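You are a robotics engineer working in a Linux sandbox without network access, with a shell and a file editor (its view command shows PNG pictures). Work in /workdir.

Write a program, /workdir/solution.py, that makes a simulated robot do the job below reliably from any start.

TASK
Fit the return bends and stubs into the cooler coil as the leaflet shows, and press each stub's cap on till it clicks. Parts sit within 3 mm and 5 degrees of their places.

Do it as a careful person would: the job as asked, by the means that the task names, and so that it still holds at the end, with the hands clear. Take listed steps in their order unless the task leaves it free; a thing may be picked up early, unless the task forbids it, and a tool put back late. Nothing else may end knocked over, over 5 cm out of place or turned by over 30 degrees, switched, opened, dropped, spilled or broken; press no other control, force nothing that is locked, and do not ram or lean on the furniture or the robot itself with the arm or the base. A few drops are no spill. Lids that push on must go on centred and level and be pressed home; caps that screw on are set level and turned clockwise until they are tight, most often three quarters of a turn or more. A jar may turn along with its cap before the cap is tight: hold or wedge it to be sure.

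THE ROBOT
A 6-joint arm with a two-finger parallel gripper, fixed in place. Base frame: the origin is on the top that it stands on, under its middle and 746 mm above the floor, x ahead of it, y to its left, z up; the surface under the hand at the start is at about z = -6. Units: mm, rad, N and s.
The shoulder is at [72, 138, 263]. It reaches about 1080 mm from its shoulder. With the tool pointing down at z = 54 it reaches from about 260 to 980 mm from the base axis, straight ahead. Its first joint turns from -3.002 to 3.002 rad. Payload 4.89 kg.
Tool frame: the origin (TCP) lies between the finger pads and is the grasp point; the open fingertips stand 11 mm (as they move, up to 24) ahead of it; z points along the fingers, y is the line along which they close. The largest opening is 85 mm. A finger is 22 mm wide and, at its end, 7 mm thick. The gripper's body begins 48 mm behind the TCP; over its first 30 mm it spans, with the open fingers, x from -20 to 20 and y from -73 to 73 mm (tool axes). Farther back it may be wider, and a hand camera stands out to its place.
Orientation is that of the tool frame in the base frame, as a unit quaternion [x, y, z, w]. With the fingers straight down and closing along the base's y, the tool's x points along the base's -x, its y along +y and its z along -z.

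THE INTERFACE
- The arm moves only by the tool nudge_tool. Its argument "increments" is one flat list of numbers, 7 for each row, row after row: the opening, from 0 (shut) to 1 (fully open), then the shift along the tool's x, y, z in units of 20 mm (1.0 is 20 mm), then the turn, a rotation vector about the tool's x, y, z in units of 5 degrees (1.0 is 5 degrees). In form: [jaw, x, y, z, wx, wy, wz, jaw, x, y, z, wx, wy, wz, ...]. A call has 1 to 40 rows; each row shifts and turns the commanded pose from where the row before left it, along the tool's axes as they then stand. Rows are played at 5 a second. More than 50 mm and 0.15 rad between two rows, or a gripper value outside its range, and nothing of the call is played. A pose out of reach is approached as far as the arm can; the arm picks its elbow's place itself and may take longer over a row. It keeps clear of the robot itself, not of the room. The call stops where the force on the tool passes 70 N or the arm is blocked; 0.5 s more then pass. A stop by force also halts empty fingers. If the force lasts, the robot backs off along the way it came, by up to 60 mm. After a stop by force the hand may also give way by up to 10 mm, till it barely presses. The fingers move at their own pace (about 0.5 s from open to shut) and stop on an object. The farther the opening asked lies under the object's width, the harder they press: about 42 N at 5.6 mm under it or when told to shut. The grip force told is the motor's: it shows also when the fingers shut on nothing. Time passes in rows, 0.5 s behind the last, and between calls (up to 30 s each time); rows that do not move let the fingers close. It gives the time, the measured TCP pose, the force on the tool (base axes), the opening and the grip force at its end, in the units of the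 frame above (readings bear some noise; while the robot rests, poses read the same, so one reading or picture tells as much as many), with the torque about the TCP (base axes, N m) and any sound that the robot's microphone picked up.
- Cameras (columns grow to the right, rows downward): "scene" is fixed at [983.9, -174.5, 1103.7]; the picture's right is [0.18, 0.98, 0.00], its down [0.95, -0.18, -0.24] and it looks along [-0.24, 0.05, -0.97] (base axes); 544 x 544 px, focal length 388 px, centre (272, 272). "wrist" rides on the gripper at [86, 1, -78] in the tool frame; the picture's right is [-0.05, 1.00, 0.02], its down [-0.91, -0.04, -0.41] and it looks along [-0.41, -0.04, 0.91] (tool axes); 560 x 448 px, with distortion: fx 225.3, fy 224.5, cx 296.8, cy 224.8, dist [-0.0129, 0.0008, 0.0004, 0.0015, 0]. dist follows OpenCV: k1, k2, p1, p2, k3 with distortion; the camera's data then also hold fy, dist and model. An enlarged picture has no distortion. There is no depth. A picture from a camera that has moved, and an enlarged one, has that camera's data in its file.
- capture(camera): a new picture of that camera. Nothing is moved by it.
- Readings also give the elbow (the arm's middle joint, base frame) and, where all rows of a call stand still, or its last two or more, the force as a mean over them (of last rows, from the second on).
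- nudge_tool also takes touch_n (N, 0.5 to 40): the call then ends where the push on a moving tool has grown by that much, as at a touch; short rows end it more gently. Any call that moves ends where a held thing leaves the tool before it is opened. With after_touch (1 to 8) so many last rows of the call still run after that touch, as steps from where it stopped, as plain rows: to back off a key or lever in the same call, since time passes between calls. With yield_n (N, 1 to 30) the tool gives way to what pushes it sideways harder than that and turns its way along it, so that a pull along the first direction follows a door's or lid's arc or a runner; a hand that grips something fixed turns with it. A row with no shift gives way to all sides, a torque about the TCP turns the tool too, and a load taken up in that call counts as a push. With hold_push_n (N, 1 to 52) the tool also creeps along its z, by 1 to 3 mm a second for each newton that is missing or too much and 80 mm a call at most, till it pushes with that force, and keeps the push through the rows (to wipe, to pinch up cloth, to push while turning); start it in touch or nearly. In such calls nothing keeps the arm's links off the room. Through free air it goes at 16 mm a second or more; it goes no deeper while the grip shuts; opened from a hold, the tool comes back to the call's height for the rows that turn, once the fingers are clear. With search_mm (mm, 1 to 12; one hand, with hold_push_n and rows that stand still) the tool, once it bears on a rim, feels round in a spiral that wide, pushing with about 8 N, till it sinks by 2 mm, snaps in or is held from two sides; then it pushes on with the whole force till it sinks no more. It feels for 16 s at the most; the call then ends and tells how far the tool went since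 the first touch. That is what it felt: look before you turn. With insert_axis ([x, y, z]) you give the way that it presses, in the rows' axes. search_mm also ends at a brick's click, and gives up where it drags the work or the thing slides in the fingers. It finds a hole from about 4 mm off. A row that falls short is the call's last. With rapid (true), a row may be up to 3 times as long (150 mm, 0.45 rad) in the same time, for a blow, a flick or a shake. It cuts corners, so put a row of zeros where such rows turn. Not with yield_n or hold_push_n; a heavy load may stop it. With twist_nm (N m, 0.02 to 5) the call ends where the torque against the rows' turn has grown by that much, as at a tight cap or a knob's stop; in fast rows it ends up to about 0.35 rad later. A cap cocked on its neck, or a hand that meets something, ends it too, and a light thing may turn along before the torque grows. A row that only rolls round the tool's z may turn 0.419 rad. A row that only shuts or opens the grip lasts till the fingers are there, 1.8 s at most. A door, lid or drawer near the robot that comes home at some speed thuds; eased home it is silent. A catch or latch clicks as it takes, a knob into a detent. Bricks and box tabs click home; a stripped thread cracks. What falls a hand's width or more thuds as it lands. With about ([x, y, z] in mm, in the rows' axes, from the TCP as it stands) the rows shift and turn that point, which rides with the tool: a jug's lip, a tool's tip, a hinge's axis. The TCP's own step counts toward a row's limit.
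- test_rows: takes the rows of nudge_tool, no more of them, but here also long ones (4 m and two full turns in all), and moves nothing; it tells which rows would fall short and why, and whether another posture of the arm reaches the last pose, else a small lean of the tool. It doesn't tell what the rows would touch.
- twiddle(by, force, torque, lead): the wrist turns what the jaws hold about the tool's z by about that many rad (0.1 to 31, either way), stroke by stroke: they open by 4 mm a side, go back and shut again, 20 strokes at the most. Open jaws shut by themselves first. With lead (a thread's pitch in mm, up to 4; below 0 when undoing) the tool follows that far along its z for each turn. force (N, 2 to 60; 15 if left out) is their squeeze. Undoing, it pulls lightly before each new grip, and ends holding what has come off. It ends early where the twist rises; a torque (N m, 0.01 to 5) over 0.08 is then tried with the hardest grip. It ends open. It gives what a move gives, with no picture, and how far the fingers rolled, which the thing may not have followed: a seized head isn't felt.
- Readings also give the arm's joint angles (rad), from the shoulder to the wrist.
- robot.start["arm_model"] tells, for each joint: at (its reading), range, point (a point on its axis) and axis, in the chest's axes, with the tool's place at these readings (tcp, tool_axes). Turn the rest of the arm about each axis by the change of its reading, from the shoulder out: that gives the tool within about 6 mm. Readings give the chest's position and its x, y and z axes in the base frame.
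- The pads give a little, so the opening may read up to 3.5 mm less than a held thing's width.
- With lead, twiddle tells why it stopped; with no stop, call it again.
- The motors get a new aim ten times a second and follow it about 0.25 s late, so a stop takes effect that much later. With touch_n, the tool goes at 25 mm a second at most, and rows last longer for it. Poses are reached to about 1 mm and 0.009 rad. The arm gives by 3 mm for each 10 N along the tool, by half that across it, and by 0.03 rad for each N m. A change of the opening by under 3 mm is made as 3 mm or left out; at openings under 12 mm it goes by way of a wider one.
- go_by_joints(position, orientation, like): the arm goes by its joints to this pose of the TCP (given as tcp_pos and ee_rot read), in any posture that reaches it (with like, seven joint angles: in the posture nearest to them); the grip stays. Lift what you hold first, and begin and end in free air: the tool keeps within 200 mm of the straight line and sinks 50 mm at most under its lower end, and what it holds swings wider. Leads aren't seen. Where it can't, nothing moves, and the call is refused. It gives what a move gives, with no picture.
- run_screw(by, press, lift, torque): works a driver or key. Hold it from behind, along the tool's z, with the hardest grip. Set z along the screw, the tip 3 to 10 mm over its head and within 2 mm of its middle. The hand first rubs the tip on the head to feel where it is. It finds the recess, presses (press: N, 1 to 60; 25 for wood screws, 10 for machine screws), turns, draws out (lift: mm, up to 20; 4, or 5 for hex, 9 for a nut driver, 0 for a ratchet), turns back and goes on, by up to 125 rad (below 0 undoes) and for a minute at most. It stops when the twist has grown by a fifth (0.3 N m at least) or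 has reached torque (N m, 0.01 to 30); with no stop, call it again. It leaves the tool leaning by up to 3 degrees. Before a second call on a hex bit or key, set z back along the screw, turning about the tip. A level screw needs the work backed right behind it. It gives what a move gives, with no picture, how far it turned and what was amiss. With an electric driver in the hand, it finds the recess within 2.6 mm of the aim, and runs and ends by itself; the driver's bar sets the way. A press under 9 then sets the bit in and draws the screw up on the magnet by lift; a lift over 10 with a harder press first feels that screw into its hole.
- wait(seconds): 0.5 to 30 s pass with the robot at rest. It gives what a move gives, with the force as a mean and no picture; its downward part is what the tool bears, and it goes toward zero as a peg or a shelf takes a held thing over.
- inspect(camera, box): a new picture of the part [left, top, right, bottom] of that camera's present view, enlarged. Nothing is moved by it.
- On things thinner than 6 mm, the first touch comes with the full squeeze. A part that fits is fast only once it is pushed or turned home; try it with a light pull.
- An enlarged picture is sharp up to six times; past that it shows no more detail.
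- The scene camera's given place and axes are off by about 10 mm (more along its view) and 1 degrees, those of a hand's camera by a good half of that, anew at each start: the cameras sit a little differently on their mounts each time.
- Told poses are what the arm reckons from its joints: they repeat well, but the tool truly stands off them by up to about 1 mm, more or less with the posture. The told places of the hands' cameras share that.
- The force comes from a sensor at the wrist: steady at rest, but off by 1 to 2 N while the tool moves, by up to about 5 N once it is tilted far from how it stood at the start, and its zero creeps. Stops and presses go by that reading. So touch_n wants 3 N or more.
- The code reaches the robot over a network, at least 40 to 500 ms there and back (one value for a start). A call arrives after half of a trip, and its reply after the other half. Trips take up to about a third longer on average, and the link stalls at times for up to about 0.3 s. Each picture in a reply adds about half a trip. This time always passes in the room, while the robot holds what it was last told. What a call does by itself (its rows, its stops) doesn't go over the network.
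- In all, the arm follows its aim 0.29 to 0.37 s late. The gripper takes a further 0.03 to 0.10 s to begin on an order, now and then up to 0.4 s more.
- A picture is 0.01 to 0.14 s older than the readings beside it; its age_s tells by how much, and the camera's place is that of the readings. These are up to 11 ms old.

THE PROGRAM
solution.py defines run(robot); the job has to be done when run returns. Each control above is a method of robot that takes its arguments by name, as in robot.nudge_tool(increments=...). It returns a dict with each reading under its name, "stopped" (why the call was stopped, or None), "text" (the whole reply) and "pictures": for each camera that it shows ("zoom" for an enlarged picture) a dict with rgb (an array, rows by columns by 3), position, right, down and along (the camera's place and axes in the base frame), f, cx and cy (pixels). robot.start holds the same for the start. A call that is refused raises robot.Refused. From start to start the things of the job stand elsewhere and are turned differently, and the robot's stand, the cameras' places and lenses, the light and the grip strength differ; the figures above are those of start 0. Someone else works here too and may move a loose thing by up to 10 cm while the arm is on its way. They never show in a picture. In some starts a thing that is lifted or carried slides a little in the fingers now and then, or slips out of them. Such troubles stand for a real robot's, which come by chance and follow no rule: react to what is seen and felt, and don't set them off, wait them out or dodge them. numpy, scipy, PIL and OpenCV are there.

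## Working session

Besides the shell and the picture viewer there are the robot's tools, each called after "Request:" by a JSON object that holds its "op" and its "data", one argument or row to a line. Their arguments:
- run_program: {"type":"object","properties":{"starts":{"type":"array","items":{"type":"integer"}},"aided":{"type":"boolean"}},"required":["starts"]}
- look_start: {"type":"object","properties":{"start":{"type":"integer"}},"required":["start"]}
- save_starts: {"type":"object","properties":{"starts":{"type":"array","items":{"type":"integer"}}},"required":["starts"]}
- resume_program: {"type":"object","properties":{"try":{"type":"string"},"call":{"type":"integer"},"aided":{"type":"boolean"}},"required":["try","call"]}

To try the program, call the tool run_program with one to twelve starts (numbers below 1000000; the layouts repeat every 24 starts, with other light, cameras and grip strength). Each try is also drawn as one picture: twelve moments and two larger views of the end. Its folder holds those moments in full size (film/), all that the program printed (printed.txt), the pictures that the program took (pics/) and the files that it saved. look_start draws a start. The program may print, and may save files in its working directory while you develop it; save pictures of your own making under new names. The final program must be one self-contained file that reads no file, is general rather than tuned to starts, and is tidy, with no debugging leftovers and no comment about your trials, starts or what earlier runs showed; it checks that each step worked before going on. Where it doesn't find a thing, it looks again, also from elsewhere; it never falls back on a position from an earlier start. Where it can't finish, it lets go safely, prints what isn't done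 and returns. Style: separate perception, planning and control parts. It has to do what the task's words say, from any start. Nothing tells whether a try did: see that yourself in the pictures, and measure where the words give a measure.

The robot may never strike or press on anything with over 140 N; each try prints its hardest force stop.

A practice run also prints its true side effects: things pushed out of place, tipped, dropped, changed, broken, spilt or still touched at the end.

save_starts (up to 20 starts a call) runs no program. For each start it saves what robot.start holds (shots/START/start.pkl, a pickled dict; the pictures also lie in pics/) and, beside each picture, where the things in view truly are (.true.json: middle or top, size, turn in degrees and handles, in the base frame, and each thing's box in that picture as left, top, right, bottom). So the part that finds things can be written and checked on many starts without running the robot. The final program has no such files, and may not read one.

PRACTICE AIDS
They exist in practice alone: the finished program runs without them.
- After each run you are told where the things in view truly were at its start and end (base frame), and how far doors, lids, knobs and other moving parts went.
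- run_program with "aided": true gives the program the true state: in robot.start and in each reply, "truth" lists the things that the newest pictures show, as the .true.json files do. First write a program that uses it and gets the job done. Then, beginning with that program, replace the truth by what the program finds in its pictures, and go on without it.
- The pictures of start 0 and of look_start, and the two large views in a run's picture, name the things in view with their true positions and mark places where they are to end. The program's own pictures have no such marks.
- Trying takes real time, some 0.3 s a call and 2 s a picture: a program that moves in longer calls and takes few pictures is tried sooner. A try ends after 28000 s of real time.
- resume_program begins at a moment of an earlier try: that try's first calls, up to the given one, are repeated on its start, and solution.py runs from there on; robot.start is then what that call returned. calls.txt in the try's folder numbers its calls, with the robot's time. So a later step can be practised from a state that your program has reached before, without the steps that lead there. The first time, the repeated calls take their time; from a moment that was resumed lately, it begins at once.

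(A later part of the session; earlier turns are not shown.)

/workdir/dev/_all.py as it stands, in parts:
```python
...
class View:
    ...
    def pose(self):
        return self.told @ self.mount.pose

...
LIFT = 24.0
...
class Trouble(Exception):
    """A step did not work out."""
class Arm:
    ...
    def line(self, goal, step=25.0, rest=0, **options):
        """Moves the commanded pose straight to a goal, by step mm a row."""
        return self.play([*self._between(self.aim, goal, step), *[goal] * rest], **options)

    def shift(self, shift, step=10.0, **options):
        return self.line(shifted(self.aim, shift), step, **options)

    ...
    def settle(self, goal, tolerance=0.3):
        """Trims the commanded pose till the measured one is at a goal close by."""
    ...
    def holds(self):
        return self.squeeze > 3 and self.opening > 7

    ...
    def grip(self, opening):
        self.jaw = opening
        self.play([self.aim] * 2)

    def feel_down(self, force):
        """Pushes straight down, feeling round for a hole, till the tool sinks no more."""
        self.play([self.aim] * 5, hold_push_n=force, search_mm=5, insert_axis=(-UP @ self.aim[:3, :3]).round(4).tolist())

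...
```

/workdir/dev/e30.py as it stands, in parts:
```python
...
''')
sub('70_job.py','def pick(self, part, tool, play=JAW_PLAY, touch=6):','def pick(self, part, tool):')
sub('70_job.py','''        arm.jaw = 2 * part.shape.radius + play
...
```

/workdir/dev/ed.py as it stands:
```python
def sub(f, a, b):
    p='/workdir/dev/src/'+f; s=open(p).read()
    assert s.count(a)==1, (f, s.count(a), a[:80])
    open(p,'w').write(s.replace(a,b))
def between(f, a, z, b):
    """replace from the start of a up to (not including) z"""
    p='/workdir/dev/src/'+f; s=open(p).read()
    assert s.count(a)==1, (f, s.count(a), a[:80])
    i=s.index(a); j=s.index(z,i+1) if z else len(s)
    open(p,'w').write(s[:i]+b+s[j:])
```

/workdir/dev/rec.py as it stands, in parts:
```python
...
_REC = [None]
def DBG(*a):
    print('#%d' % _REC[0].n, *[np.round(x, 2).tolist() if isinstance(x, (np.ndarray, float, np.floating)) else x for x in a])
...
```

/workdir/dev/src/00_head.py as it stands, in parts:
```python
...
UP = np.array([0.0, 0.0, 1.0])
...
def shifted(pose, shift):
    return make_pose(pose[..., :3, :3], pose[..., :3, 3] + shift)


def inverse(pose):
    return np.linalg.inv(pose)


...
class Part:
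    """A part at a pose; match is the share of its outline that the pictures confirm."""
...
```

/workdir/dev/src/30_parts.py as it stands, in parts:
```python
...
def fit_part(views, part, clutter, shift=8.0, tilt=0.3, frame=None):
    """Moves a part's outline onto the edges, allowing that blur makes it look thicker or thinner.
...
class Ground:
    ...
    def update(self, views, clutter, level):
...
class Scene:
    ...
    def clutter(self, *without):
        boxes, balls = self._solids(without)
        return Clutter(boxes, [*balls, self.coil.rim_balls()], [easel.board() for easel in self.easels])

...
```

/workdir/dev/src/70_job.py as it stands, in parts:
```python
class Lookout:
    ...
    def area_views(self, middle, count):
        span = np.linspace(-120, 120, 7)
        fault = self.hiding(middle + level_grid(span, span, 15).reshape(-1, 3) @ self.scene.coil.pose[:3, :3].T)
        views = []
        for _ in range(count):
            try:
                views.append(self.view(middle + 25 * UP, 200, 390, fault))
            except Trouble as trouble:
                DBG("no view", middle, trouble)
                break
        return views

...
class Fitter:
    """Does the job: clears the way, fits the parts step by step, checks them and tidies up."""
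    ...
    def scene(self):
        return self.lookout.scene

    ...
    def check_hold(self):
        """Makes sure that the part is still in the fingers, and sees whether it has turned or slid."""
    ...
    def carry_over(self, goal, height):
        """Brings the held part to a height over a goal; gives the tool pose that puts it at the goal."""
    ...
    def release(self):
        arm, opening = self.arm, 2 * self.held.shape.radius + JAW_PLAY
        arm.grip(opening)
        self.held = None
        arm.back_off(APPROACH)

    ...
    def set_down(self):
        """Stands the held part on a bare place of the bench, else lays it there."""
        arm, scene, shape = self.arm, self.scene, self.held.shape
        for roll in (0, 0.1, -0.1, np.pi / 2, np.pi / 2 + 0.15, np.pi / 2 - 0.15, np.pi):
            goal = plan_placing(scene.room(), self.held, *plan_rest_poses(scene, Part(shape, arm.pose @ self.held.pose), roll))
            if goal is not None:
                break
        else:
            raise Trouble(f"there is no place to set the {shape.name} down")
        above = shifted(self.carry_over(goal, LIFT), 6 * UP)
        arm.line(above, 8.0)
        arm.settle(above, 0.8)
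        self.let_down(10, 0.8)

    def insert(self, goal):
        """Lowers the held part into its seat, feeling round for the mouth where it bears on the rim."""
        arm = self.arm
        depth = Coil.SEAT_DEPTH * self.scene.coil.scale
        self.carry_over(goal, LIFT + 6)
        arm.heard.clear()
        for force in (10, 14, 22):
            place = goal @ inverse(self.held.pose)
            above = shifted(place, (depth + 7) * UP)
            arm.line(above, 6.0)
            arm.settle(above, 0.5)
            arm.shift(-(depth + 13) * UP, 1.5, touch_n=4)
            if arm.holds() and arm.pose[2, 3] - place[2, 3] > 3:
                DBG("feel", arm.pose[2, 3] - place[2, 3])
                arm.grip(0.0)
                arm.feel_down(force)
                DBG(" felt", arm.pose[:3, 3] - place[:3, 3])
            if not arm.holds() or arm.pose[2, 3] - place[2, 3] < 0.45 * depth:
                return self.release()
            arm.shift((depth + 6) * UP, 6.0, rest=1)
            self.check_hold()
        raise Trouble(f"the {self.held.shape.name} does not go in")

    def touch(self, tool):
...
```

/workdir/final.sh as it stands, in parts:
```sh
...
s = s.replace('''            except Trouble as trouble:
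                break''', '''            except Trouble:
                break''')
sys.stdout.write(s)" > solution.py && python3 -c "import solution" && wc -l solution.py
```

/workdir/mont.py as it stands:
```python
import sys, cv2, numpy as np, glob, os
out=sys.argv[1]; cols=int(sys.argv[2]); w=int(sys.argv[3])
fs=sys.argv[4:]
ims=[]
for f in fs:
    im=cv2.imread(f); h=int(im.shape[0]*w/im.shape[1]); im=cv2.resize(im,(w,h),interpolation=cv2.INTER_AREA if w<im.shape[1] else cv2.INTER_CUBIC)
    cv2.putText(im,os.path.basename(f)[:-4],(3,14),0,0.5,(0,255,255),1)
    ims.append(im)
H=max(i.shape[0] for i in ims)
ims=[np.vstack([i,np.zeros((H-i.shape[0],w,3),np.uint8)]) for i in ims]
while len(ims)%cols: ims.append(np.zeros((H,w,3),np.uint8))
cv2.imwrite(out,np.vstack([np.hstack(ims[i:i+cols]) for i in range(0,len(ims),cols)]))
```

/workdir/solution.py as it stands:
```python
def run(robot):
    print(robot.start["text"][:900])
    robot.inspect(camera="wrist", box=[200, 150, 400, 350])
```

Request:
{"op": "resume_program", "data": {
  "try": "029_start171",
  "call": 595
}}

```text
start 171: the program ran to its end; ended at 973 s after 1 calls; force stops 0; side effects: coil stub1 is still touched; picture: runs/030_start171/film.png
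truly, at the start (base frame, mm): long return bend middle [491.0, -100.0, 20.0], turned -67.0 degrees; short return bend middle [722.0, -674.0, 25.0], turned -155.0 degrees; short return bend middle [742.0, -793.0, 20.0], turned 176.0 degrees; short return bend middle [498.0, -791.0, 20.0], turned 4.0 degrees; long return bend middle [816.0, -67.0, 20.0], turned -113.0 degrees; short return bend middle [504.0, -728.0, 20.0], turned -132.0 degrees; short return bend middle [516.0, -396.0, 20.0], turned 107.0 degrees; short return bend middle [516.0, -583.0, 20.0], turned 86.0 degrees; long return bend middle [799.0, -400.0, 20.0], turned -104.0 degrees; short copper stub middle [805.0, 57.0, 22.0], turned -140.0 degrees; long copper stub middle [687.0, -29.0, 42.0], turned -137.0 degrees; red stub cap middle [527.0, -310.0, 1.0], turned -7.0 degrees; blue stub cap middle [458.0, -247.0, 1.0], turned 54.0 degrees; coil leaflet middle [313.0, -293.0, 131.0], turned 87.0 degrees
truly, at the end (base frame, mm): long return bend middle [620.0, -463.0, 99.0], turned -138.0 degrees; short return bend middle [599.0, -414.0, 99.0], turned 87.0 degrees; short return bend middle [668.0, -489.0, 99.0], turned 178.0 degrees; short return bend middle [603.0, -318.0, 99.0], turned -92.0 degrees; long return bend middle [720.0, -371.0, 99.0], turned -138.0 degrees; short return bend middle [742.0, -420.0, 99.0], turned 87.0 degrees; short return bend middle [675.0, -297.0, 99.0], turned 178.0 degrees; short return bend middle [673.0, -345.0, 99.0], turned 178.0 degrees; long return bend middle [671.0, -417.0, 99.0], turned -48.0 degrees; short copper stub middle [739.0, -492.0, 102.0], turned 179.0 degrees; long copper stub middle [745.0, -300.0, 127.0], turned -155.0 degrees; red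 stub cap middle [495.0, 81.0, 1.0], turned 9.0 degrees; bend rack middle [670.0, -96.0, 2.0], turned 75.0 degrees; bend rack middle [703.0, -650.0, 2.0], turned 85.0 degrees
time: 972.9
tcp_pos: [748.0, -300.9, 182.7]
ee_rot: [0.253, 0.967, 0.006, 0.003]
contact_force: [0.6, 0.2, 13.5]
wrist_torque: [-0.06, -0.04, 0.05]
opening: 15.1
gripper_force: 17.2
joint angles: [-0.597, 0.719, 0.0, 1.267, 1.986, 1.557, -0.086]
elbow: [295.1, -151.1, 583.0]
joints allow a turn about the tool's z of: [3.142, -2.967]
chest position: [-0.1, -0.0, 262.9]
chest axes: [[1.0, 0.0, 0.0003], [0.0, 1.0, -0.0001], [-0.0003, 0.0001, 1.0]]
```

```bash
cd /workdir; ls runs/030_start171/pics | tail -3; python3 mont.py v/b171.png 3 430 runs/029_start171/pics/642_zoom.png runs/029_start171/pics/645_zoom.png $(ls runs/030_start171/pics/*zoom.png | tail -1); sed -n 225,312p dev/src/00_head.py; grep -n "SEAT_DEPTH" dev/src/00_head.py
```

```text
648_zoom.json
648_zoom.png
        return [self.board(), Box(self.pose, (-w / 2, 0, 0), (w / 2, self.DEPTH * w, 6)),
                Box(slope, (-0.34 * w, -0.16 * w, 0), (0.34 * w, 0, 0.37 * w)),
                Box(slope, (-0.34 * w, -4, 0), (0.34 * w, 0, 0.48 * w))]


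class Shape:
    """A kind of part: a round body along a centre line. Its frame lies under its middle, z up.

    A cap has its full radius only at the brim of its closed top.
    """

    CAP_BODY = 0.9

    def __init__(self, name, colour, count, radius, height, span=0.0, corner=0.0):
        self.name, self.colour, self.count = name, colour, count
        self.radius, self.height, self.span = radius, height, span
        self.is_cap, self.is_stub = colour != "copper", colour == "copper" and not span
        self.middle = height / 2 * UP
        knots = np.outer([0, height], UP)
        if span:
            a = np.linspace(0, np.pi / 2, 40)
            arc = [span / 2 - corner, 0, height - radius - corner] + corner * np.column_stack([np.cos(a), 0 * a, np.sin(a)])
            half = np.vstack([[span / 2, 0, 0], arc])
            knots = np.vstack([half * [-1, 1, 1], half[::-1]])
        run = np.concatenate([[0], np.cumsum(norm(np.diff(knots, axis=0)))])
        along = np.linspace(0, run[-1], 2 * max(int(run[-1] / 5), 3) + 1)
        self.line = np.column_stack([np.interp(along, run, k) for k in knots.T])
        self.tangents = unit(np.gradient(self.line, axis=0))
        self.radii = radius * np.where(self.is_cap & (along < run[-1]), self.CAP_BODY, 1)
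        self.curved = norm(np.gradient(self.tangents, axis=0)) > 0.05
        inner = np.minimum(along, run[-1] - along) > 0.6 * radius
        self.balls = make_balls(self.line[inner], radius)
        rings = self.radii[:, None, None] * circle(1.0, 24)
        across = np.cross([0, 1, 0], self.tangents)
        self.skin = (self.line[:, None] + across[:, None] * rings[..., :1] + rings * [0, 1, 0]).reshape(-1, 3)


class Kit:
    """The parts that go into a coil of some scale."""

    def __init__(self, scale):
        tube, corner = 8.0 * scale, 25.0 * scale
        self.long_bend = Shape("long bend", "copper", 3, tube, 55 * scale, Coil.PITCH * np.sqrt(2) * scale, corner)
        self.short_bend = Shape("short bend", "copper", 6, tube, 55 * scale, Coil.PITCH * scale, corner)
        self.long_stub = Shape("long stub", "copper", 1, tube, 90 * scale)
        self.short_stub = Shape("short stub", "copper", 1, tube, 60 * scale)
        self.red_cap = Shape("red cap", "red", 1, 10.8 * scale, 16 * scale)
        self.blue_cap = Shape("blue cap", "blue", 1, 10.8 * scale, 16 * scale)
        self.shapes = [self.long_bend, self.short_bend, self.long_stub, self.short_stub, self.red_cap, self.blue_cap]


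class Part:
    """A part at a pose; match is the share of its outline that the pictures confirm."""

    def __init__(self, shape, pose, match=1.0):
        self.shape, self.pose, self.match = shape, pose, match

    @property
    def middle(self):
        return at(self.pose, self.shape.middle)

    @property
    def tilt(self):
        return angle_between(self.pose[:3, 2], UP)

    @property
    def foot(self):
        return to_base(self.pose, self.shape.skin)[:, 2].min()

    @property
    def top(self):
        return at(self.pose, self.shape.height * UP)

    def balls(self):
        return moved_balls(self.pose, self.shape.balls)

    def flipped(self):
        return Part(self.shape, self.pose @ make_pose(turn(0, np.pi), self.shape.height * UP), self.match)

    def overlaps(self, other, within=10.0):
        return cKDTree(self.balls()[:, :3]).query(other.balls()[:, :3])[0].min() < within

    def offset_from(self, other):
        """The farthest that its centre line lies from another part's, whichever way round."""
        a, b = to_base(self.pose, self.shape.line), to_base(other.pose, self.shape.line)
        return min(norm(a - b).max(), norm(a - b[::-1]).max())


164:    SEAT_DEPTH = 12.0
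```

View /workdir/v/b171.png

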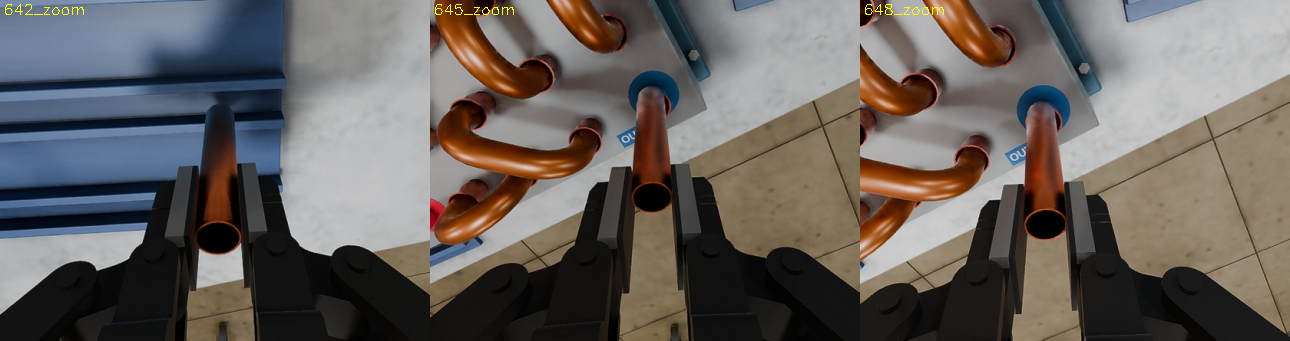

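```bash
cd /workdir; cp dev/final_029.py solution.py; sed -n 1,296p dev/src/30_parts.py | awk '/^def (find_|guess|attitudes)/{skip=0} {print}' | head -210
```

```text
# ---------------------------------------------------------------- the parts

class Clutter:
    """What spoils the sight of a part: boxes that hide it, and balls and boards that may look like it."""

    def __init__(self, boxes=(), balls=(), boards=()):
        self.boxes, self.balls, self.boards = list(boxes), joined(balls), list(boards)

    def with_balls(self, balls):
        return Clutter(self.boxes, [self.balls, *balls], self.boards)

    def shows(self, view, points):
        seen = view.contains(view.project(points), 3)
        for box in (*self.boxes, *view.hand):
            seen &= box.entry(view.eye, points, 0.5) > 1
        return seen

    def confuses(self, eye, points):
        confused = in_line_with(eye, points, self.balls)
        for board in self.boards:
            confused |= np.isfinite(board.entry(eye, points, 2.0))
        return confused


def ramp(value, zero, one):
    return np.clip((value - zero) / (one - zero), 0, 1)


def in_line_with(eye, points, balls):
    """Whether the line of sight through each point meets one of the balls."""
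    to_balls = balls[:, :3] - eye
    along = unit(points - eye) @ to_balls.T
    return ((along > 0) & (np.sum(to_balls ** 2, 1) - along ** 2 < balls[:, 3] ** 2)).any(-1)


def outline(part, eye):
    """Points on a part's outline as seen from an eye, with their outward normals.

    A straight tube that is seen almost end-on mirrors the bench, so such points are left out.
    """
    shape = part.shape
    local_eye = to_local(part.pose, eye[None])[0]
    to_eye = local_eye - shape.line
    to_eye -= shape.tangents * np.sum(to_eye * shape.tangents, 1, keepdims=True)
    grazed = norm(to_eye) > np.maximum(1.5 * shape.radius, 0.2 * norm(local_eye - shape.line))
    lean = shape.radius / norm(to_eye[grazed])[:, None]
    side = np.cross(shape.tangents, unit(to_eye))[grazed] * np.sqrt(1 - lean ** 2)
    normals = [unit(to_eye[grazed]) * lean + sign * side for sign in (1, -1)]
    points = [shape.line[grazed] + shape.radii[grazed, None] * n for n in normals]
    spokes = circle(1.0, 32)
    for end, outward in ((0, -shape.tangents[0]), (-1, shape.tangents[-1])):
        rim = shape.line[end] + shape.radii[end] * spokes
        sight = local_eye - rim
        on_outline = np.sum(spokes * sight, 1) * (sight @ outward) < 0
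        on_outline &= grazed[end] | shape.is_cap | (sight @ outward > 0)
        n = unit(np.cross(np.cross(outward, spokes), sight))
        points.append(rim[on_outline])
        normals.append((n * np.sign(np.sum(n * (spokes + outward), 1, keepdims=True)))[on_outline])
    for side in (1, -1):
        arc = shape.line[~grazed & shape.curved & (side * shape.line[:, 0] > 0)]
        if len(arc):
            n = circle(1.0, 24) @ tool_axes(unit(arc.mean(0) - local_eye), 0.0).T
            rim = arc[(((arc - local_eye) @ n.T + shape.radius) / norm(arc - local_eye)[:, None]).argmax(0)] + shape.radius * n
            on_outline = ~in_line_with(local_eye, rim + 0.2 * n, shape.balls)
            points.append(rim[on_outline])
            normals.append(n[on_outline])
    points, normals = np.vstack(points), np.vstack(normals)
    free = ~in_line_with(local_eye, points + 1.5 * normals, shape.balls[2:-2] if shape.span else shape.balls[:0])
    if shape.is_cap:
        sights = points + 0.2 * normals - local_eye
        free = norm((local_eye + sights * (shape.height - local_eye[2]) / sights[:, 2:])[:, :2]) > shape.radius
    return to_base(part.pose, points[free]), normals[free] @ part.pose[:3, :3].T


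def find_edges(view, part, clutter, reach):
    """Outline points in clear sight, their normals, and how far out the edge lies (nan where none does)."""
    points, normals = outline(part, view.eye)
    beside = points + 1.5 * normals
    clear = clutter.shows(view, beside) & ~clutter.confuses(view.eye, beside)
    points, normals = points[clear], normals[clear]
    if not clear.any():
        return points, normals, np.zeros(0)
    pixel = max(float(np.median(view.pixel_size(points))), 0.2)
    step = pixel / 2
    flank = int(max(2 * pixel, 1.2) / step)
    count = int(max(reach, 1.5 * pixel) / step) + 1
    offsets = np.arange(-count - flank, count + flank + 1) * step
    pixels = view.project(points[:, None] + normals[:, None] * offsets[:, None])
    tint = sample_pixels(view.tint(part.shape.colour), pixels)
    inside, outside = tint[:, :-2 * flank], tint[:, 2 * flank:]
    colours = np.stack([sample_pixels(view.rgb[..., k], pixels, np.nan) for k in range(3)], -1)
    slope = np.nan_to_num(norm(ndimage.gaussian_filter1d(colours, 1.3, axis=1, order=1)))[:, flank:-flank]
    backdrop = tint[:, len(offsets) // 2:].min(1, keepdims=True)
    outermost = (inside - outside) / np.maximum(inside - backdrop, 0.03)
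    mirrors_rack = (abs(part.pose[2, 2]) > 0.95) & (points[:, 2:] < part.foot + 0.4 * part.shape.height)
    strength = slope * ramp(inside - outside, 0.02, 0.08) * ramp(outermost, 0.3, 0.8)
    strength *= ramp(inside + 0.3 * mirrors_rack, -0.2, -0.1)
    strength *= ramp(inside, 0.08, 0.16) if part.shape.is_cap else ramp(outside, 0.42, 0.3)
    best = strength[:, 1:-1].argmax(1) + 1
    a, b, c = (strength[np.arange(len(best)), best + k] for k in (-1, 0, 1))
    found = (b > 0.4) & (b >= np.maximum(a, c))
    return points, normals, np.where(found, (best - count + (a - c) / np.minimum(2 * (a + c - 2 * b), -1e-6)) * step, np.nan)


def outline_match(views, part, clutter):
    """For each view, how many outline points lie on an edge, and how many are in clear sight."""
    counts = []
    for view in views:
        offsets = find_edges(view, part, clutter, 2.0)[2]
        counts.append((np.sum(np.abs(offsets) < 1.0 + 0.4 * view.pixel_size(part.middle)), len(offsets)))
    return np.reshape(counts, (-1, 2)).T


def fit_part(views, part, clutter, shift=8.0, tilt=0.3, frame=None):
    """Moves a part's outline onto the edges, allowing that blur makes it look thicker or thinner.

    shift and tilt tell how far off its pose may be, along and about the axes of a frame.
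    """
    views = [view for view in views if view.contains(view.project(part.middle), -40)]
    frame = make_pose(part.pose[:3, :3], part.middle) if frame is None else frame
    in_frame = inverse(frame) @ part.pose
    prior = np.diag(1 / np.concatenate([shift * np.ones(3), tilt * np.ones(3), [0.3]]) ** 2)
    change = np.zeros(7)
    for reach in np.minimum([6, 4, 2.5, 1.5, 1.5], 3 * np.max(shift)) if views else ():
        points, normals, offsets = map(np.concatenate, zip(*(find_edges(v, part, clutter, reach) for v in views)))
        found = np.isfinite(offsets)
        levers = np.cross(points - at(frame, change[:3]), normals)
        slopes = np.column_stack([normals @ frame[:3, :3], levers @ frame[:3, :3], np.ones(len(points))])[found]
        step = np.zeros(7)
        for spread in (reach, reach / 2, reach / 4, reach / 4):
            weighted = slopes.T / (1 + ((offsets[found] - slopes @ step) / spread) ** 2)
            step = np.linalg.solve(weighted @ slopes + prior, weighted @ offsets[found] - prior @ change)
        change[:6] += step[:6]
        part = Part(part.shape, frame @ make_pose(from_rotvec(change[3:6]), change[:3]) @ in_frame)
    hits, seen = outline_match(views, part, clutter)
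    return Part(part.shape, part.pose, hits.sum() / (seen.sum() + 6))


def end_vote(view, cap):
    """1 if the cap's end that faces the camera looks right (the top flat, the mouth hollow), -1 if not, 0 if neither does."""
    facing = unit(view.eye - cap.middle) @ cap.pose[:3, 2]
    spokes = circle(cap.shape.radius, 24)[:, None] * np.linspace(0.45, 0.9, 12)[:, None]
    light = view.sample(view.log_channel(1), to_base(cap.pose, spokes + (facing > 0) * cap.shape.height * UP))
    return np.sign(facing * (0.25 - np.median(np.ptp(light, axis=1)))) * (abs(facing) > 0.25)


def fit_cap(views, cap, clutter):
    """A cap's pose, whichever way up it lies."""
    fits = []
    for axes in tool_axes(cone(np.radians([0, 45, 90, 135, 180]), 8), 0.0):
        level = abs(axes[2, 2]) > 0.99
        guess = Part(cap.shape, make_pose(axes, cap.middle - axes @ cap.shape.middle))
        part = fit_part(views, guess, clutter, tilt=0.05 if level else 0.25)
        fits.append((part.match + 0.06 * level + 0.05 * sum(end_vote(view, part) for view in views), part))
    return max(fits, key=lambda fit: fit[0])[1]


def far_end(part, eye):
    """Balls round the far end of a stub that points away from an eye: it mirrors what lies behind it."""
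    balls = part.balls() + [0, 0, 0, 3]
    depths = (balls[:, :3] - part.middle) @ unit(part.middle - eye)
    return balls[part.shape.is_stub & (depths > 0.28 * part.shape.height)]


def fit_held_part(view, parts, clutter, tool):
    """The pose of a part between the pads, from some guesses. It counts as slid only where that shows clearly."""
    tilt = 0.02 if parts[0].shape.is_cap else 0.08
    level = unit(np.cross(tool[:3, 1], UP))
    frame = make_pose(np.column_stack([level, tool[:3, 1], np.cross(level, tool[:3, 1])]), tool[:3, 3])
    best = max((fit_part([view], part, clutter, (0.1, 2, 0.1), (tilt, 0.002, tilt), frame) for part in parts),
               key=lambda part: part.match)
    sunk = max((fit_part([view], part, clutter, (0.3, 2, 4), (tilt, 0.01, tilt), frame) for part in parts),
               key=lambda part: part.match)
    if sunk.match > best.match - 0.03 and sunk.middle[2] < best.middle[2] - 1.5:
        best = sunk
    slid = fit_part([view], best, clutter, (3, 0.3, 3), (0.01, tilt / 2, 0.01), frame)
    return slid if slid.match > best.match + 0.15 else best


def disc(radius):
    return cv2.getStructuringElement(cv2.MORPH_ELLIPSE, (2 * max(round(float(radius)), 1) + 1,) * 2)


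class Stencil:
    """The patches of one colour in a view, for trying many poses quickly."""

    COARSE = 4

    def __init__(self, view, colour, clutter, level):
        self.view = view
        rows, columns = np.indices(view.rgb.shape[:2])
        pixels = np.stack([columns, rows], -1)
        ahead = view.eye + view.rays(pixels[::self.COARSE, ::self.COARSE] + (self.COARSE - 1) / 2)
        self.free_run = np.min([box.entry(view.eye, ahead, 1.0) for box in (*clutter.boxes, *view.hand)], 0)
        pixel = np.clip(view.pixel_size(view.on_level(view.size / 2, level)), 0.3, 2.5)
        tint = view.tint(colour)
        standing_out = cv2.morphologyEx(tint, cv2.MORPH_TOPHAT, disc(17 / pixel)) > 0.13
        mask = standing_out & (tint > (-0.1 if colour == "copper" else 0.15))
        if colour == "copper":
            mask |= tint > View.TINTED
        mask = cv2.morphologyEx(mask.astype(np.uint8), cv2.MORPH_CLOSE, disc(2.5 / pixel))
        self.depth = cv2.distanceTransform(mask, cv2.DIST_L2, 5) - cv2.distanceTransform(1 - mask, cv2.DIST_L2, 5)
        confused = ndimage.binary_dilation([clutter.confuses(view.eye, row) for row in ahead])
        self.doubtful = confused[rows // self.COARSE, columns // self.COARSE] & (mask > 0)
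        ridge = (self.depth > ndimage.maximum_filter(self.depth, 3) - 0.7) & (np.abs(self.depth * pixel - 12) < 9)
        self.ridge = pixels[ridge & ~self.doubtful]

    def fill(self, points, radius):
        """How well balls at the points lie within the patches (1 at best), and whether the view tells."""
        pixels = self.view.project(points)
```

```bash
cd /workdir; cat dev/lib.py dev/t33.py dev/ed.py; ls runs | tr '\n' ' '; du -sh runs; ls runs/*/log.pkl | wc -l; grep -h "confirm" runs/02[456]*/dbg.txt | cut -c1-70 | head -40
```

```text
import glob, pickle, sys, os
_src = ''.join(open(f).read() for f in sorted(glob.glob('/workdir/dev/src/*.py')))
if open('/workdir/dev/_all.py').read()!=_src: open('/workdir/dev/_all.py','w').write(_src)
sys.path.insert(0,'/workdir/dev')
from _all import *
np.set_printoptions(precision=2, suppress=True, linewidth=170)
def load(name):
    f=open(f'/workdir/runs/{name}/log.pkl','rb'); out=[pickle.load(f)]
    if isinstance(out[0],list): return out[0]
    while True:
        try: out.append(pickle.load(f))
        except Exception: return out
def save(name, rgb): cv2.imwrite(f'/workdir/v/{name}.png', np.clip(rgb,0,255).astype(np.uint8)[...,::-1] if rgb.ndim==3 else np.clip(rgb,0,255).astype(np.uint8))
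def mont(name, ims, cols, w):
    out=[]
    for im in ims:
        im=np.clip(np.asarray(im),0,255).astype(np.uint8)
        if im.ndim==2: im=np.dstack([im]*3)
        out.append(cv2.resize(im,(w,int(im.shape[0]*w/im.shape[1])),interpolation=cv2.INTER_AREA if w<im.shape[1] else cv2.INTER_CUBIC))
    H=max(i.shape[0] for i in out)
    out=[np.vstack([i,np.zeros((H-i.shape[0],w,3),np.uint8)]) for i in out]
    while len(out)%cols: out.append(np.zeros((H,w,3),np.uint8))
    save(name,np.vstack([np.hstack(out[i:i+cols]) for i in range(0,len(out),cols)]))
def views_of(log, mounts=None):
    mounts = mounts or {'wrist':Mount(),'scene':Mount()}
    out={}; 
    for i,(n,kw,o) in enumerate(log):
        if 'ee_rot' in o: pose=make_pose(Rotation.from_quat(o['ee_rot']).as_matrix(),o['tcp_pos']); op=o['opening']
        if n=='inspect':
            v=View(o['pictures']['zoom'],mounts[kw['camera']],gripper_boxes(op,pose)); v.tool=pose; v.cam=kw['camera']; v.truth=o.get('truth'); v.opening=op; out[i]=v
    return out
def overlay(v, parts, cl, half=60, size=300, reach=3, mask=True):
    p=parts[0]; c=v.project(p.middle); h=half/v.pixel_size(p.middle); k=size/(2*h)
    A=np.array([[k,0,size/2-k*c[0]],[0,k,size/2-k*c[1]]])
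    im=cv2.warpAffine(np.clip(v.rgb,0,255).astype(np.uint8),A,(size,size),flags=cv2.INTER_CUBIC)
    t=cv2.warpAffine(v.tint(p.shape.colour),A,(size,size)); m=np.dstack([np.clip(t*400,0,255),(t>View.TINTED)*120,np.clip(t*400,0,255)])
    for p in parts:
        P,N,O=find_edges(v,p,cl,reach)
        for a,n,o in zip(P,N,O):
            q=A@[*v.project(a),1]; cv2.circle(im,(int(q[0]*8),int(q[1]*8)),8,(0,255,0) if np.isfinite(o) else (255,0,255),-1,cv2.LINE_AA,3)
            if np.isfinite(o):
                r=A@[*v.project(a+o*n),1]; cv2.line(im,(int(q[0]*8),int(q[1]*8)),(int(r[0]*8),int(r[1]*8)),(255,255,0),1,cv2.LINE_AA,3)
    return [im,m] if mask else [im]
def truth_near(o, pos, r=60):
    return [(t['name'],[int(x) for x in t['centre']],t.get('yaw'),t.get('tilt')) for t in (o.get('truth') or []) if norm(np.array(t['centre'])-pos)<r]
import _all
class Done(Exception): pass
class Replay:
    class Refused(Exception): pass
    def __init__(s, log, upto=10**9): s.log=log; s.start=log[0][2]; s.i=0; s.upto=upto
    def __getattr__(s, name):
        def call(**kw):
            s.i+=1
            if s.i>s.upto or s.i>=len(s.log) or s.log[s.i][0]!=name: raise Done(s.i)
            return s.log[s.i][2]
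        return call
def replay(log, upto=10**9, hook=None, quiet=True):
    r=Replay(log,upto); _all.DBG=(lambda *a:None) if quiet else (lambda *a:print('#',r.i,*a)); _all.DBG_parts=lambda s:''
    f=Fitter(r)
    if hook: hook(f,r)
    try: f.run()
    except Done as d: print('replayed to',d)
    return f
import re,ast
def setup(run):
    """views and a scene (coil and easels) from a run's log"""
    log=load(run); txt=open(f'/workdir/runs/{run}/dbg.txt').read()
    m=re.findall(r'#(\d+) calibrated (\[.*?\]) (\[.*?\])',txt)[-1]; k=int(m[0]); coil=Coil(*ast.literal_eval(m[1]))
    mounts={'wrist':Mount(),'scene':Mount()}; V=views_of(log,mounts); cal=[V[i] for i in V if i<=k][-7:]
    coil,err,_=fit_coil_and_mount(cal,find_coil(cal[0],coil.values[2])[1]); mounts['wrist'].set(err); mounts['wrist'].cast=colour_cast(cal[0],coil)
    sc=Scene(Kinematics(log[0][2]),coil)
    for e in re.findall(r'easel (0\.\d+) (\[.*?\])',txt):
        if float(e[0])>0.42 and len(sc.easels)<2: x,y,a=ast.literal_eval(e[1]); sc.easels.append(Leaflet(x,y,coil.bench,a,425))
    return log,V,sc
from lib import *
import _all as M
# replay RUN to call K and keep the scene
log=load(sys.argv[1]); f=replay(log,int(sys.argv[2])); pickle.dump((f.scene,f.steps,f.held,f.arm.joints,f.arm.pose),open(f'st_{sys.argv[1]}_{sys.argv[2]}.pkl','wb'))
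def sub(f, a, b):
    p='/workdir/dev/src/'+f; s=open(p).read()
    assert s.count(a)==1, (f, s.count(a), a[:80])
    open(p,'w').write(s.replace(a,b))
def between(f, a, z, b):
    """replace from the start of a up to (not including) z"""
    p='/workdir/dev/src/'+f; s=open(p).read()
    assert s.count(a)==1, (f, s.count(a), a[:80])
    i=s.index(a); j=s.index(z,i+1) if z else len(s)
    open(p,'w').write(s[:i]+b+s[j:])
024_start122 024_start129 024_start130 024_start131 024_start132 024_start135 024_start136 024_start137 024_start140 024_start143 025_start130 025_start136 025_start144 025_start145 025_start147 025_start148 025_start149 025_start150 025_start151 025_start152 025_start157 025_start158 026_start157 027_start122 027_start129 027_start131 027_start148 027_start158 028_start122 028_start129 028_start148 028_start158 029_start160 029_start161 029_start162 029_start163 029_start164 029_start165 029_start166 029_start167 029_start168 029_start169 029_start170 029_start171 030_start171 8.3G	runs
27
#541 confirm 0.67 12 [-0.01, -0.15, -0.01]
#574 confirm 0.82 26 [-0.02, -0.08, 4.03]
#332 confirm 0.9 61 [0.22, -0.86, 13.79]
#453 confirm 0.86 41 [-0.22, -5.7, 0.49]
#569 confirm 0.68 16 [-0.01, -0.04, -0.01]
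#620 confirm 0.77 21 [0.04, -0.05, 6.36]
#668 confirm 0.68 12 [0.01, -0.5, 0.01]
#209 confirm 0.91 64 [-0.36, -1.34, -0.12]
#478 confirm 0.93 70 [2.33, -1.66, 0.18]
#505 confirm 0.93 70 [2.58, -2.18, 0.21]
#563 confirm 0.9 72 [2.97, -2.51, 0.39]
#590 confirm 0.93 72 [2.1, -1.69, 0.13]
#621 confirm 0.92 72 [2.52, -1.91, 0.08]
#683 confirm 0.91 72 [2.1, -1.95, 0.11]
#820 confirm 0.9 69 [3.01, -2.35, 0.78]
#874 confirm 0.91 73 [3.02, -2.87, 0.41]
#901 confirm 0.91 71 [2.84, -2.27, 0.38]
#927 confirm 0.92 73 [2.03, -1.66, -0.07]
#954 confirm 0.92 72 [2.35, -2.15, 0.06]
#984 confirm 0.93 73 [2.87, -2.87, 0.21]
#1010 confirm 0.93 72 [1.97, -1.95, -0.03]
#1037 confirm 0.92 71 [2.67, -2.43, 0.32]
#1065 confirm 0.92 72 [2.37, -2.2, 0.18]
#1092 confirm 0.93 71 [2.39, -2.32, 0.07]
#1095 confirm 0.93 75 [0.18, -0.66, 1.55]
#1119 confirm 0.93 72 [2.83, -2.26, 0.38]
#1148 confirm 0.93 72 [2.88, -2.57, 0.12]
#1183 confirm 0.9 73 [2.88, -2.53, 0.32]
#1212 confirm 0.93 71 [2.36, -1.67, 0.27]
#1243 confirm 0.93 72 [2.33, -2.62, -0.09]
#1269 confirm 0.91 72 [2.17, -2.08, 0.07]
#1381 confirm 0.92 72 [2.34, -2.11, 0.17]
#1412 confirm 0.93 72 [2.5, -1.92, 0.29]
#1439 confirm 0.93 72 [2.62, -2.38, 0.29]
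#1472 confirm 0.91 72 [3.06, -2.37, 0.56]
#1499 confirm 0.89 71 [2.98, -2.31, 0.32]
#1529 confirm 0.92 73 [2.36, -1.49, 0.28]
#1556 confirm 0.93 70 [2.27, -2.04, 0.07]
#1588 confirm: unseen
#1591 confirm: unseen
```

```bash
cd /workdir; grep -n "^LIFT\|^APPROACH\|LIFT =" dev/src/*.py; cat dev/inject.py; grep -n "def squared_up" -A14 dev/src/50_grasp.py; grep -n "def gripped_range" -A10 dev/src/*.py; sed -n 44,56p dev/src/40_arm.py; grep -n "def gripper_boxes" -A22 dev/src/*.py | cut -d- -f3-; df -h /workdir | tail -1
```

```text
dev/src/50_grasp.py:4:APPROACH = 45.0
dev/src/50_grasp.py:5:LIFT = 24.0
dev/src/50_grasp.py:325:EASEL_LIFT = 22.0

_insert = Fitter.insert; _count = [0]
def _faulty(self, goal):
    _count[0] += 1
    if _count[0] not in (1, 5, 8, 14): return _insert(self, goal)
    g = np.random.default_rng(int(self.scene.coil.values[0] * 100) + _count[0])
    spot = at(self.scene.coil.pose, (g.uniform(-60, 60), g.uniform(0, 50), 0)); goal = goal.copy(); goal[:2, 3] = spot[:2]
    self.carry_over(goal, (35 if _count[0] == 1 or self.held.shape.is_cap else 72))
    DBG('INJECT', self.held.shape.name); self.arm.grip(self.arm.opening + 8); self.arm.play([self.arm.aim] * 5)
    raise Trouble('test drop')
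Fitter.insert = _faulty
_attempt = Fitter.attempt
def _limited(self, *a):
    if _REC[0].n > 1500: raise Trouble('test limit')
    return _attempt(self, *a)
Fitter.attempt = _limited
66:def squared_up(shape, in_hand, share=1.0):
67-    """Poses in the tool frame after the pads have turned a bend flat against them, or a share of that way."""
68-    if not shape.span:
69-        return in_hand
70-    line = to_base(in_hand, shape.line)
71-    weights = np.exp(-(norm(line - [0, 0, 5]) / 12) ** 2)[..., None]
72-    pivots = (weights * line).sum(-2) / weights.sum(-2)
73-    normals = in_hand[..., :3, 1] * np.where(in_hand[..., 1:2, 1] < 0, -1, 1)
74-    angles = share * angle_between(normals, [0, 1, 0])
75-    turns = make_pose(from_rotvec(unit(np.cross(normals, [0, 1, 0])) * angles[..., None]), pivots * [1, 0, 1])
76-    return turns @ shifted(in_hand, -pivots)
77-
78-
79-def swung_square(shape, in_hand):
80-    """The pose in the tool frame after the pads have swung a tube that they met aslant parallel to their faces."""
dev/src/50_grasp.py:46:def gripped_range(part, tools):
dev/src/50_grasp.py-47-    """From where to where the part fills the gap between the pads."""
dev/src/50_grasp.py-48-    skin = to_base(inverse(tools) @ part.pose, part.shape.skin)
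dev/src/50_grasp.py-49-    across = np.where(between_pads(part.shape, skin), skin[..., 1], 0)
dev/src/50_grasp.py-50-    return across.min(-1), across.max(-1)
dev/src/50_grasp.py-51-
dev/src/50_grasp.py-52-
dev/src/50_grasp.py-53-def centred_grips(part, tools):
dev/src/50_grasp.py-54-    """The tool poses centred on what lies between the pads, and whether the grip is sound."""
dev/src/50_grasp.py-55-    shape = part.shape
dev/src/50_grasp.py-56-    thickness = 2 * shape.radius
    def __init__(self, start):
        model = start["arm_model"]
        points = np.array(model["point"], float)
        self.range = np.array(model["range"])[self.JOINTS]
        self.shoulder = points[0] + start["chest position"]
        local = (points - points[0]) @ turn(2, model["at"][0])
        self.upper_side, self.fore_side, self.wrist_side = local[[1, 3, 5], 1]
        self.upper = norm((local[3] - local[1])[::2])
        self.fore = norm((local[4] - local[3])[::2])
        to_tcp = np.array(model["tcp"]) - points[5]
        self.wrist = -to_tcp @ model["axis"][5]
        self.tool = to_tcp @ model["axis"][6]
        self.padding = 0.0
dev/src/40_arm.py:15:def gripper_boxes(opening, tool=np.eye(4)):
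    """The two pads first, then the rest of the fingers and the gripper's body."""
    w, tip = opening / 2, fingertip(opening)
    fingers = [((-11, w, tip - 38), (11, w + 7, tip)),
               ((-8, w + 7, tip - 30), (8, w + 14, tip - 5)),
               ((-14, w + 3, tip - 42), (14, w + 21, tip - 30)),
               ((-19, w, -48), (19, min(w + 36, 73), tip - 42))]
    boxes = [Box(tool, np.multiply(low, (1, side, 1)), np.multiply(high, (1, side, 1)))
             for low, high in fingers for side in (1, -1)]
    return boxes + [Box(tool, (-20, -73, -78), (20, 73, -48))]


def hand_boxes(opening):
    """The gripper with its housing and the camera, in the tool frame."""
    return gripper_boxes(opening) + [Box(np.eye(4), (-52, -60, -145), (45, 60, -78)),
                                     Box(np.eye(4), (45, -30, -125), (112, 30, -64))]


class Kinematics:
    """The arm in its elbow-up posture. Joints: base, shoulder, elbow and the three of the wrist."""

    JOINTS = [0, 1, 3, 4, 5, 6]
    SPIN_MARGIN = 0.08
/dev/vda        252G   10G   72G  13% /
```

```bash
cd /workdir/dev; cat > e32.py <<'EOF'
from ed import *
import re
sub('30_parts.py', '''    sunk = max((fit_part([view], part, clutter, (0.3, 2, 4), (tilt, 0.01, tilt), frame) for part in parts),
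               key=lambda part: part.match)
''', '''    lower = [Part(part.shape, shifted(part.pose, -drop * UP)) for drop in (0, 4, 8, 12, 16) for part in parts]
    sunk = max((fit_part([view], part, clutter, (0.3, 2, 4), (tilt, 0.01, tilt), frame) for part in lower),
               key=lambda part: part.match)
''')
between('70_job.py', '''        self.carry_over(goal, LIFT + 6)
''', '''        raise Trouble(f"the {self.held.shape.name} does not go in")''', '''        self.carry_over(goal, LIFT + 6)
        arm.heard.clear()
        for force in (10, 14, 22):
            place = goal @ inverse(self.held.pose)
            above = shifted(place, (LIFT + 4) * UP)
            arm.line(above, 6.0)
            arm.settle(above, 0.5)
            arm.shift(-(LIFT + 10) * UP, 1.5, touch_n=4)
            bottom = max(place[2, 3], arm.pose[2, 3] - depth)
            if arm.holds() and arm.pose[2, 3] - place[2, 3] > 3:
                DBG("feel", arm.pose[2, 3] - place[2, 3])
                arm.grip(0.0)
                arm.feel_down(force)
                DBG(" felt", arm.pose[:3, 3] - place[:3, 3])
            if not arm.holds() or arm.pose[2, 3] - bottom < 0.45 * depth:
                return self.release()
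            arm.shift((depth + 6) * UP, 6.0, rest=1)
            self.check_hold()
''')
sub('70_job.py', '''        arm.line(above, 8.0)
        arm.settle(above, 0.8)
''', '''        if arm.line(above, 2.0, touch_n=4):
            arm.settle(above, 0.8)
''')
sub('40_arm.py', 'self.upper_side, self.fore_side, self.wrist_side = local[[1, 3, 5], 1]', 'self.upper_side, self.wrist_side = local[[1, 5], 1]')
sub('00_head.py', '''name, colour, count, radius, height, span=0.0, corner=0.0):
        self.name, self.colour, self.count = name, colour, count''', '''name, colour, radius, height, span=0.0, corner=0.0):
        self.name, self.colour = name, colour''')
p='/workdir/dev/src/00_head.py'; s=open(p).read()
s,n=re.subn(r'(Shape\("[a-z ]+", "[a-z]+"), \d,', r'\1,', s); print(n); open(p,'w').write(s)
sub('70_job.py', '''            except Trouble as trouble:
                DBG("no view", middle, trouble)
''', '''            except Trouble:
''')
EOF
python3 e32.py; grep -n "Shape(" src/*.py mock.py | cut -c1-150; mv inject.py inject_drops.py
cat > inject_slide.py <<'EOF'

_pick = Fitter.pick; _S = dict(n=0, slide=0.0, late=False, true=None); _H = open('holds.pkl', 'wb') if __import__('os').getcwd() != '/workdir' else None
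def _high_pick(self, part, tool):
    _S['n'] += 1; g = np.random.default_rng(int(self.scene.coil.values[0] * 100) + _S['n'])
    s = 0.0; _S['true'] = None
    if part.tilt < 0.2 and tool[2, 2] < -0.95 and _S['n'] < 20:
        s = g.uniform(3, 12) if part.shape.is_stub else g.uniform(2, 5) * (g.random() < 0.5) if part.shape.is_cap else g.uniform(3, 10) * (g.random() < 0.5)
    firm = _pick(self, part, shifted(tool, s * UP))
    _S.update(slide=s, late=g.random() < 0.35, true=self.held.pose)
    if s: DBG('INJECT', part.shape.name, s, _S['late'])
    if not _S['late']: _believe(self)
    return firm
def _believe(self):
    self.held = Part(self.held.shape, inverse(self.arm.pose) @ shifted(self.arm.pose @ self.held.pose, _S['slide'] * UP)); _S['slide'] = 0.0
Fitter.pick = _high_pick
_carry = Fitter.carry_over
def _late_carry(self, goal, height):
    _carry(self, goal, height); _believe(self)
    return goal @ inverse(self.held.pose)
Fitter.carry_over = _late_carry
_fit = fit_held_part
def fit_held_part(view, parts, clutter, tool):
    out = _fit(view, parts, clutter, tool)
    _pickle.dump(dict(n=_REC[0].n, name=out.shape.name, guesses=[p.pose for p in parts], out=out.pose, match=out.match, true=_S['true'], tool=tool, balls=clutter.balls,
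                      boxes=[vars(b) for b in clutter.boxes], boards=[vars(b) for b in clutter.boards]), _H); _H.flush()
    return out
EOF
cd ..; cat dev/src/*.py dev/rec.py dev/inject_slide.py > solution.py; python3 -c "import solution"; grep -n "^class Box" -A8 dev/src/00_head.py
```

```text
6
src/00_head.py:267:        self.long_bend = Shape("long bend", "copper", tube, 55 * scale, Coil.PITCH * np.sqrt(2) * scale, corner)
src/00_head.py:268:        self.short_bend = Shape("short bend", "copper", tube, 55 * scale, Coil.PITCH * scale, corner)
src/00_head.py:269:        self.long_stub = Shape("long stub", "copper", tube, 90 * scale)
src/00_head.py:270:        self.short_stub = Shape("short stub", "copper", tube, 60 * scale)
src/00_head.py:271:        self.red_cap = Shape("red cap", "red", 10.8 * scale, 16 * scale)
src/00_head.py:272:        self.blue_cap = Shape("blue cap", "blue", 10.8 * scale, 16 * scale)
122:class Box:
123-    SIGNS = np.array(list(itertools.product((-1.0, 1.0), repeat=3)))
124-
125-    def __init__(self, frame, low, high):
126-        self.half = np.abs(np.subtract(high, low)) / 2
127-        self.pose = make_pose(frame[:3, :3], at(frame, np.add(low, high) / 2))
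128-
129-    def corners(self):
130-        return to_base(self.pose, self.SIGNS * self.half)
```

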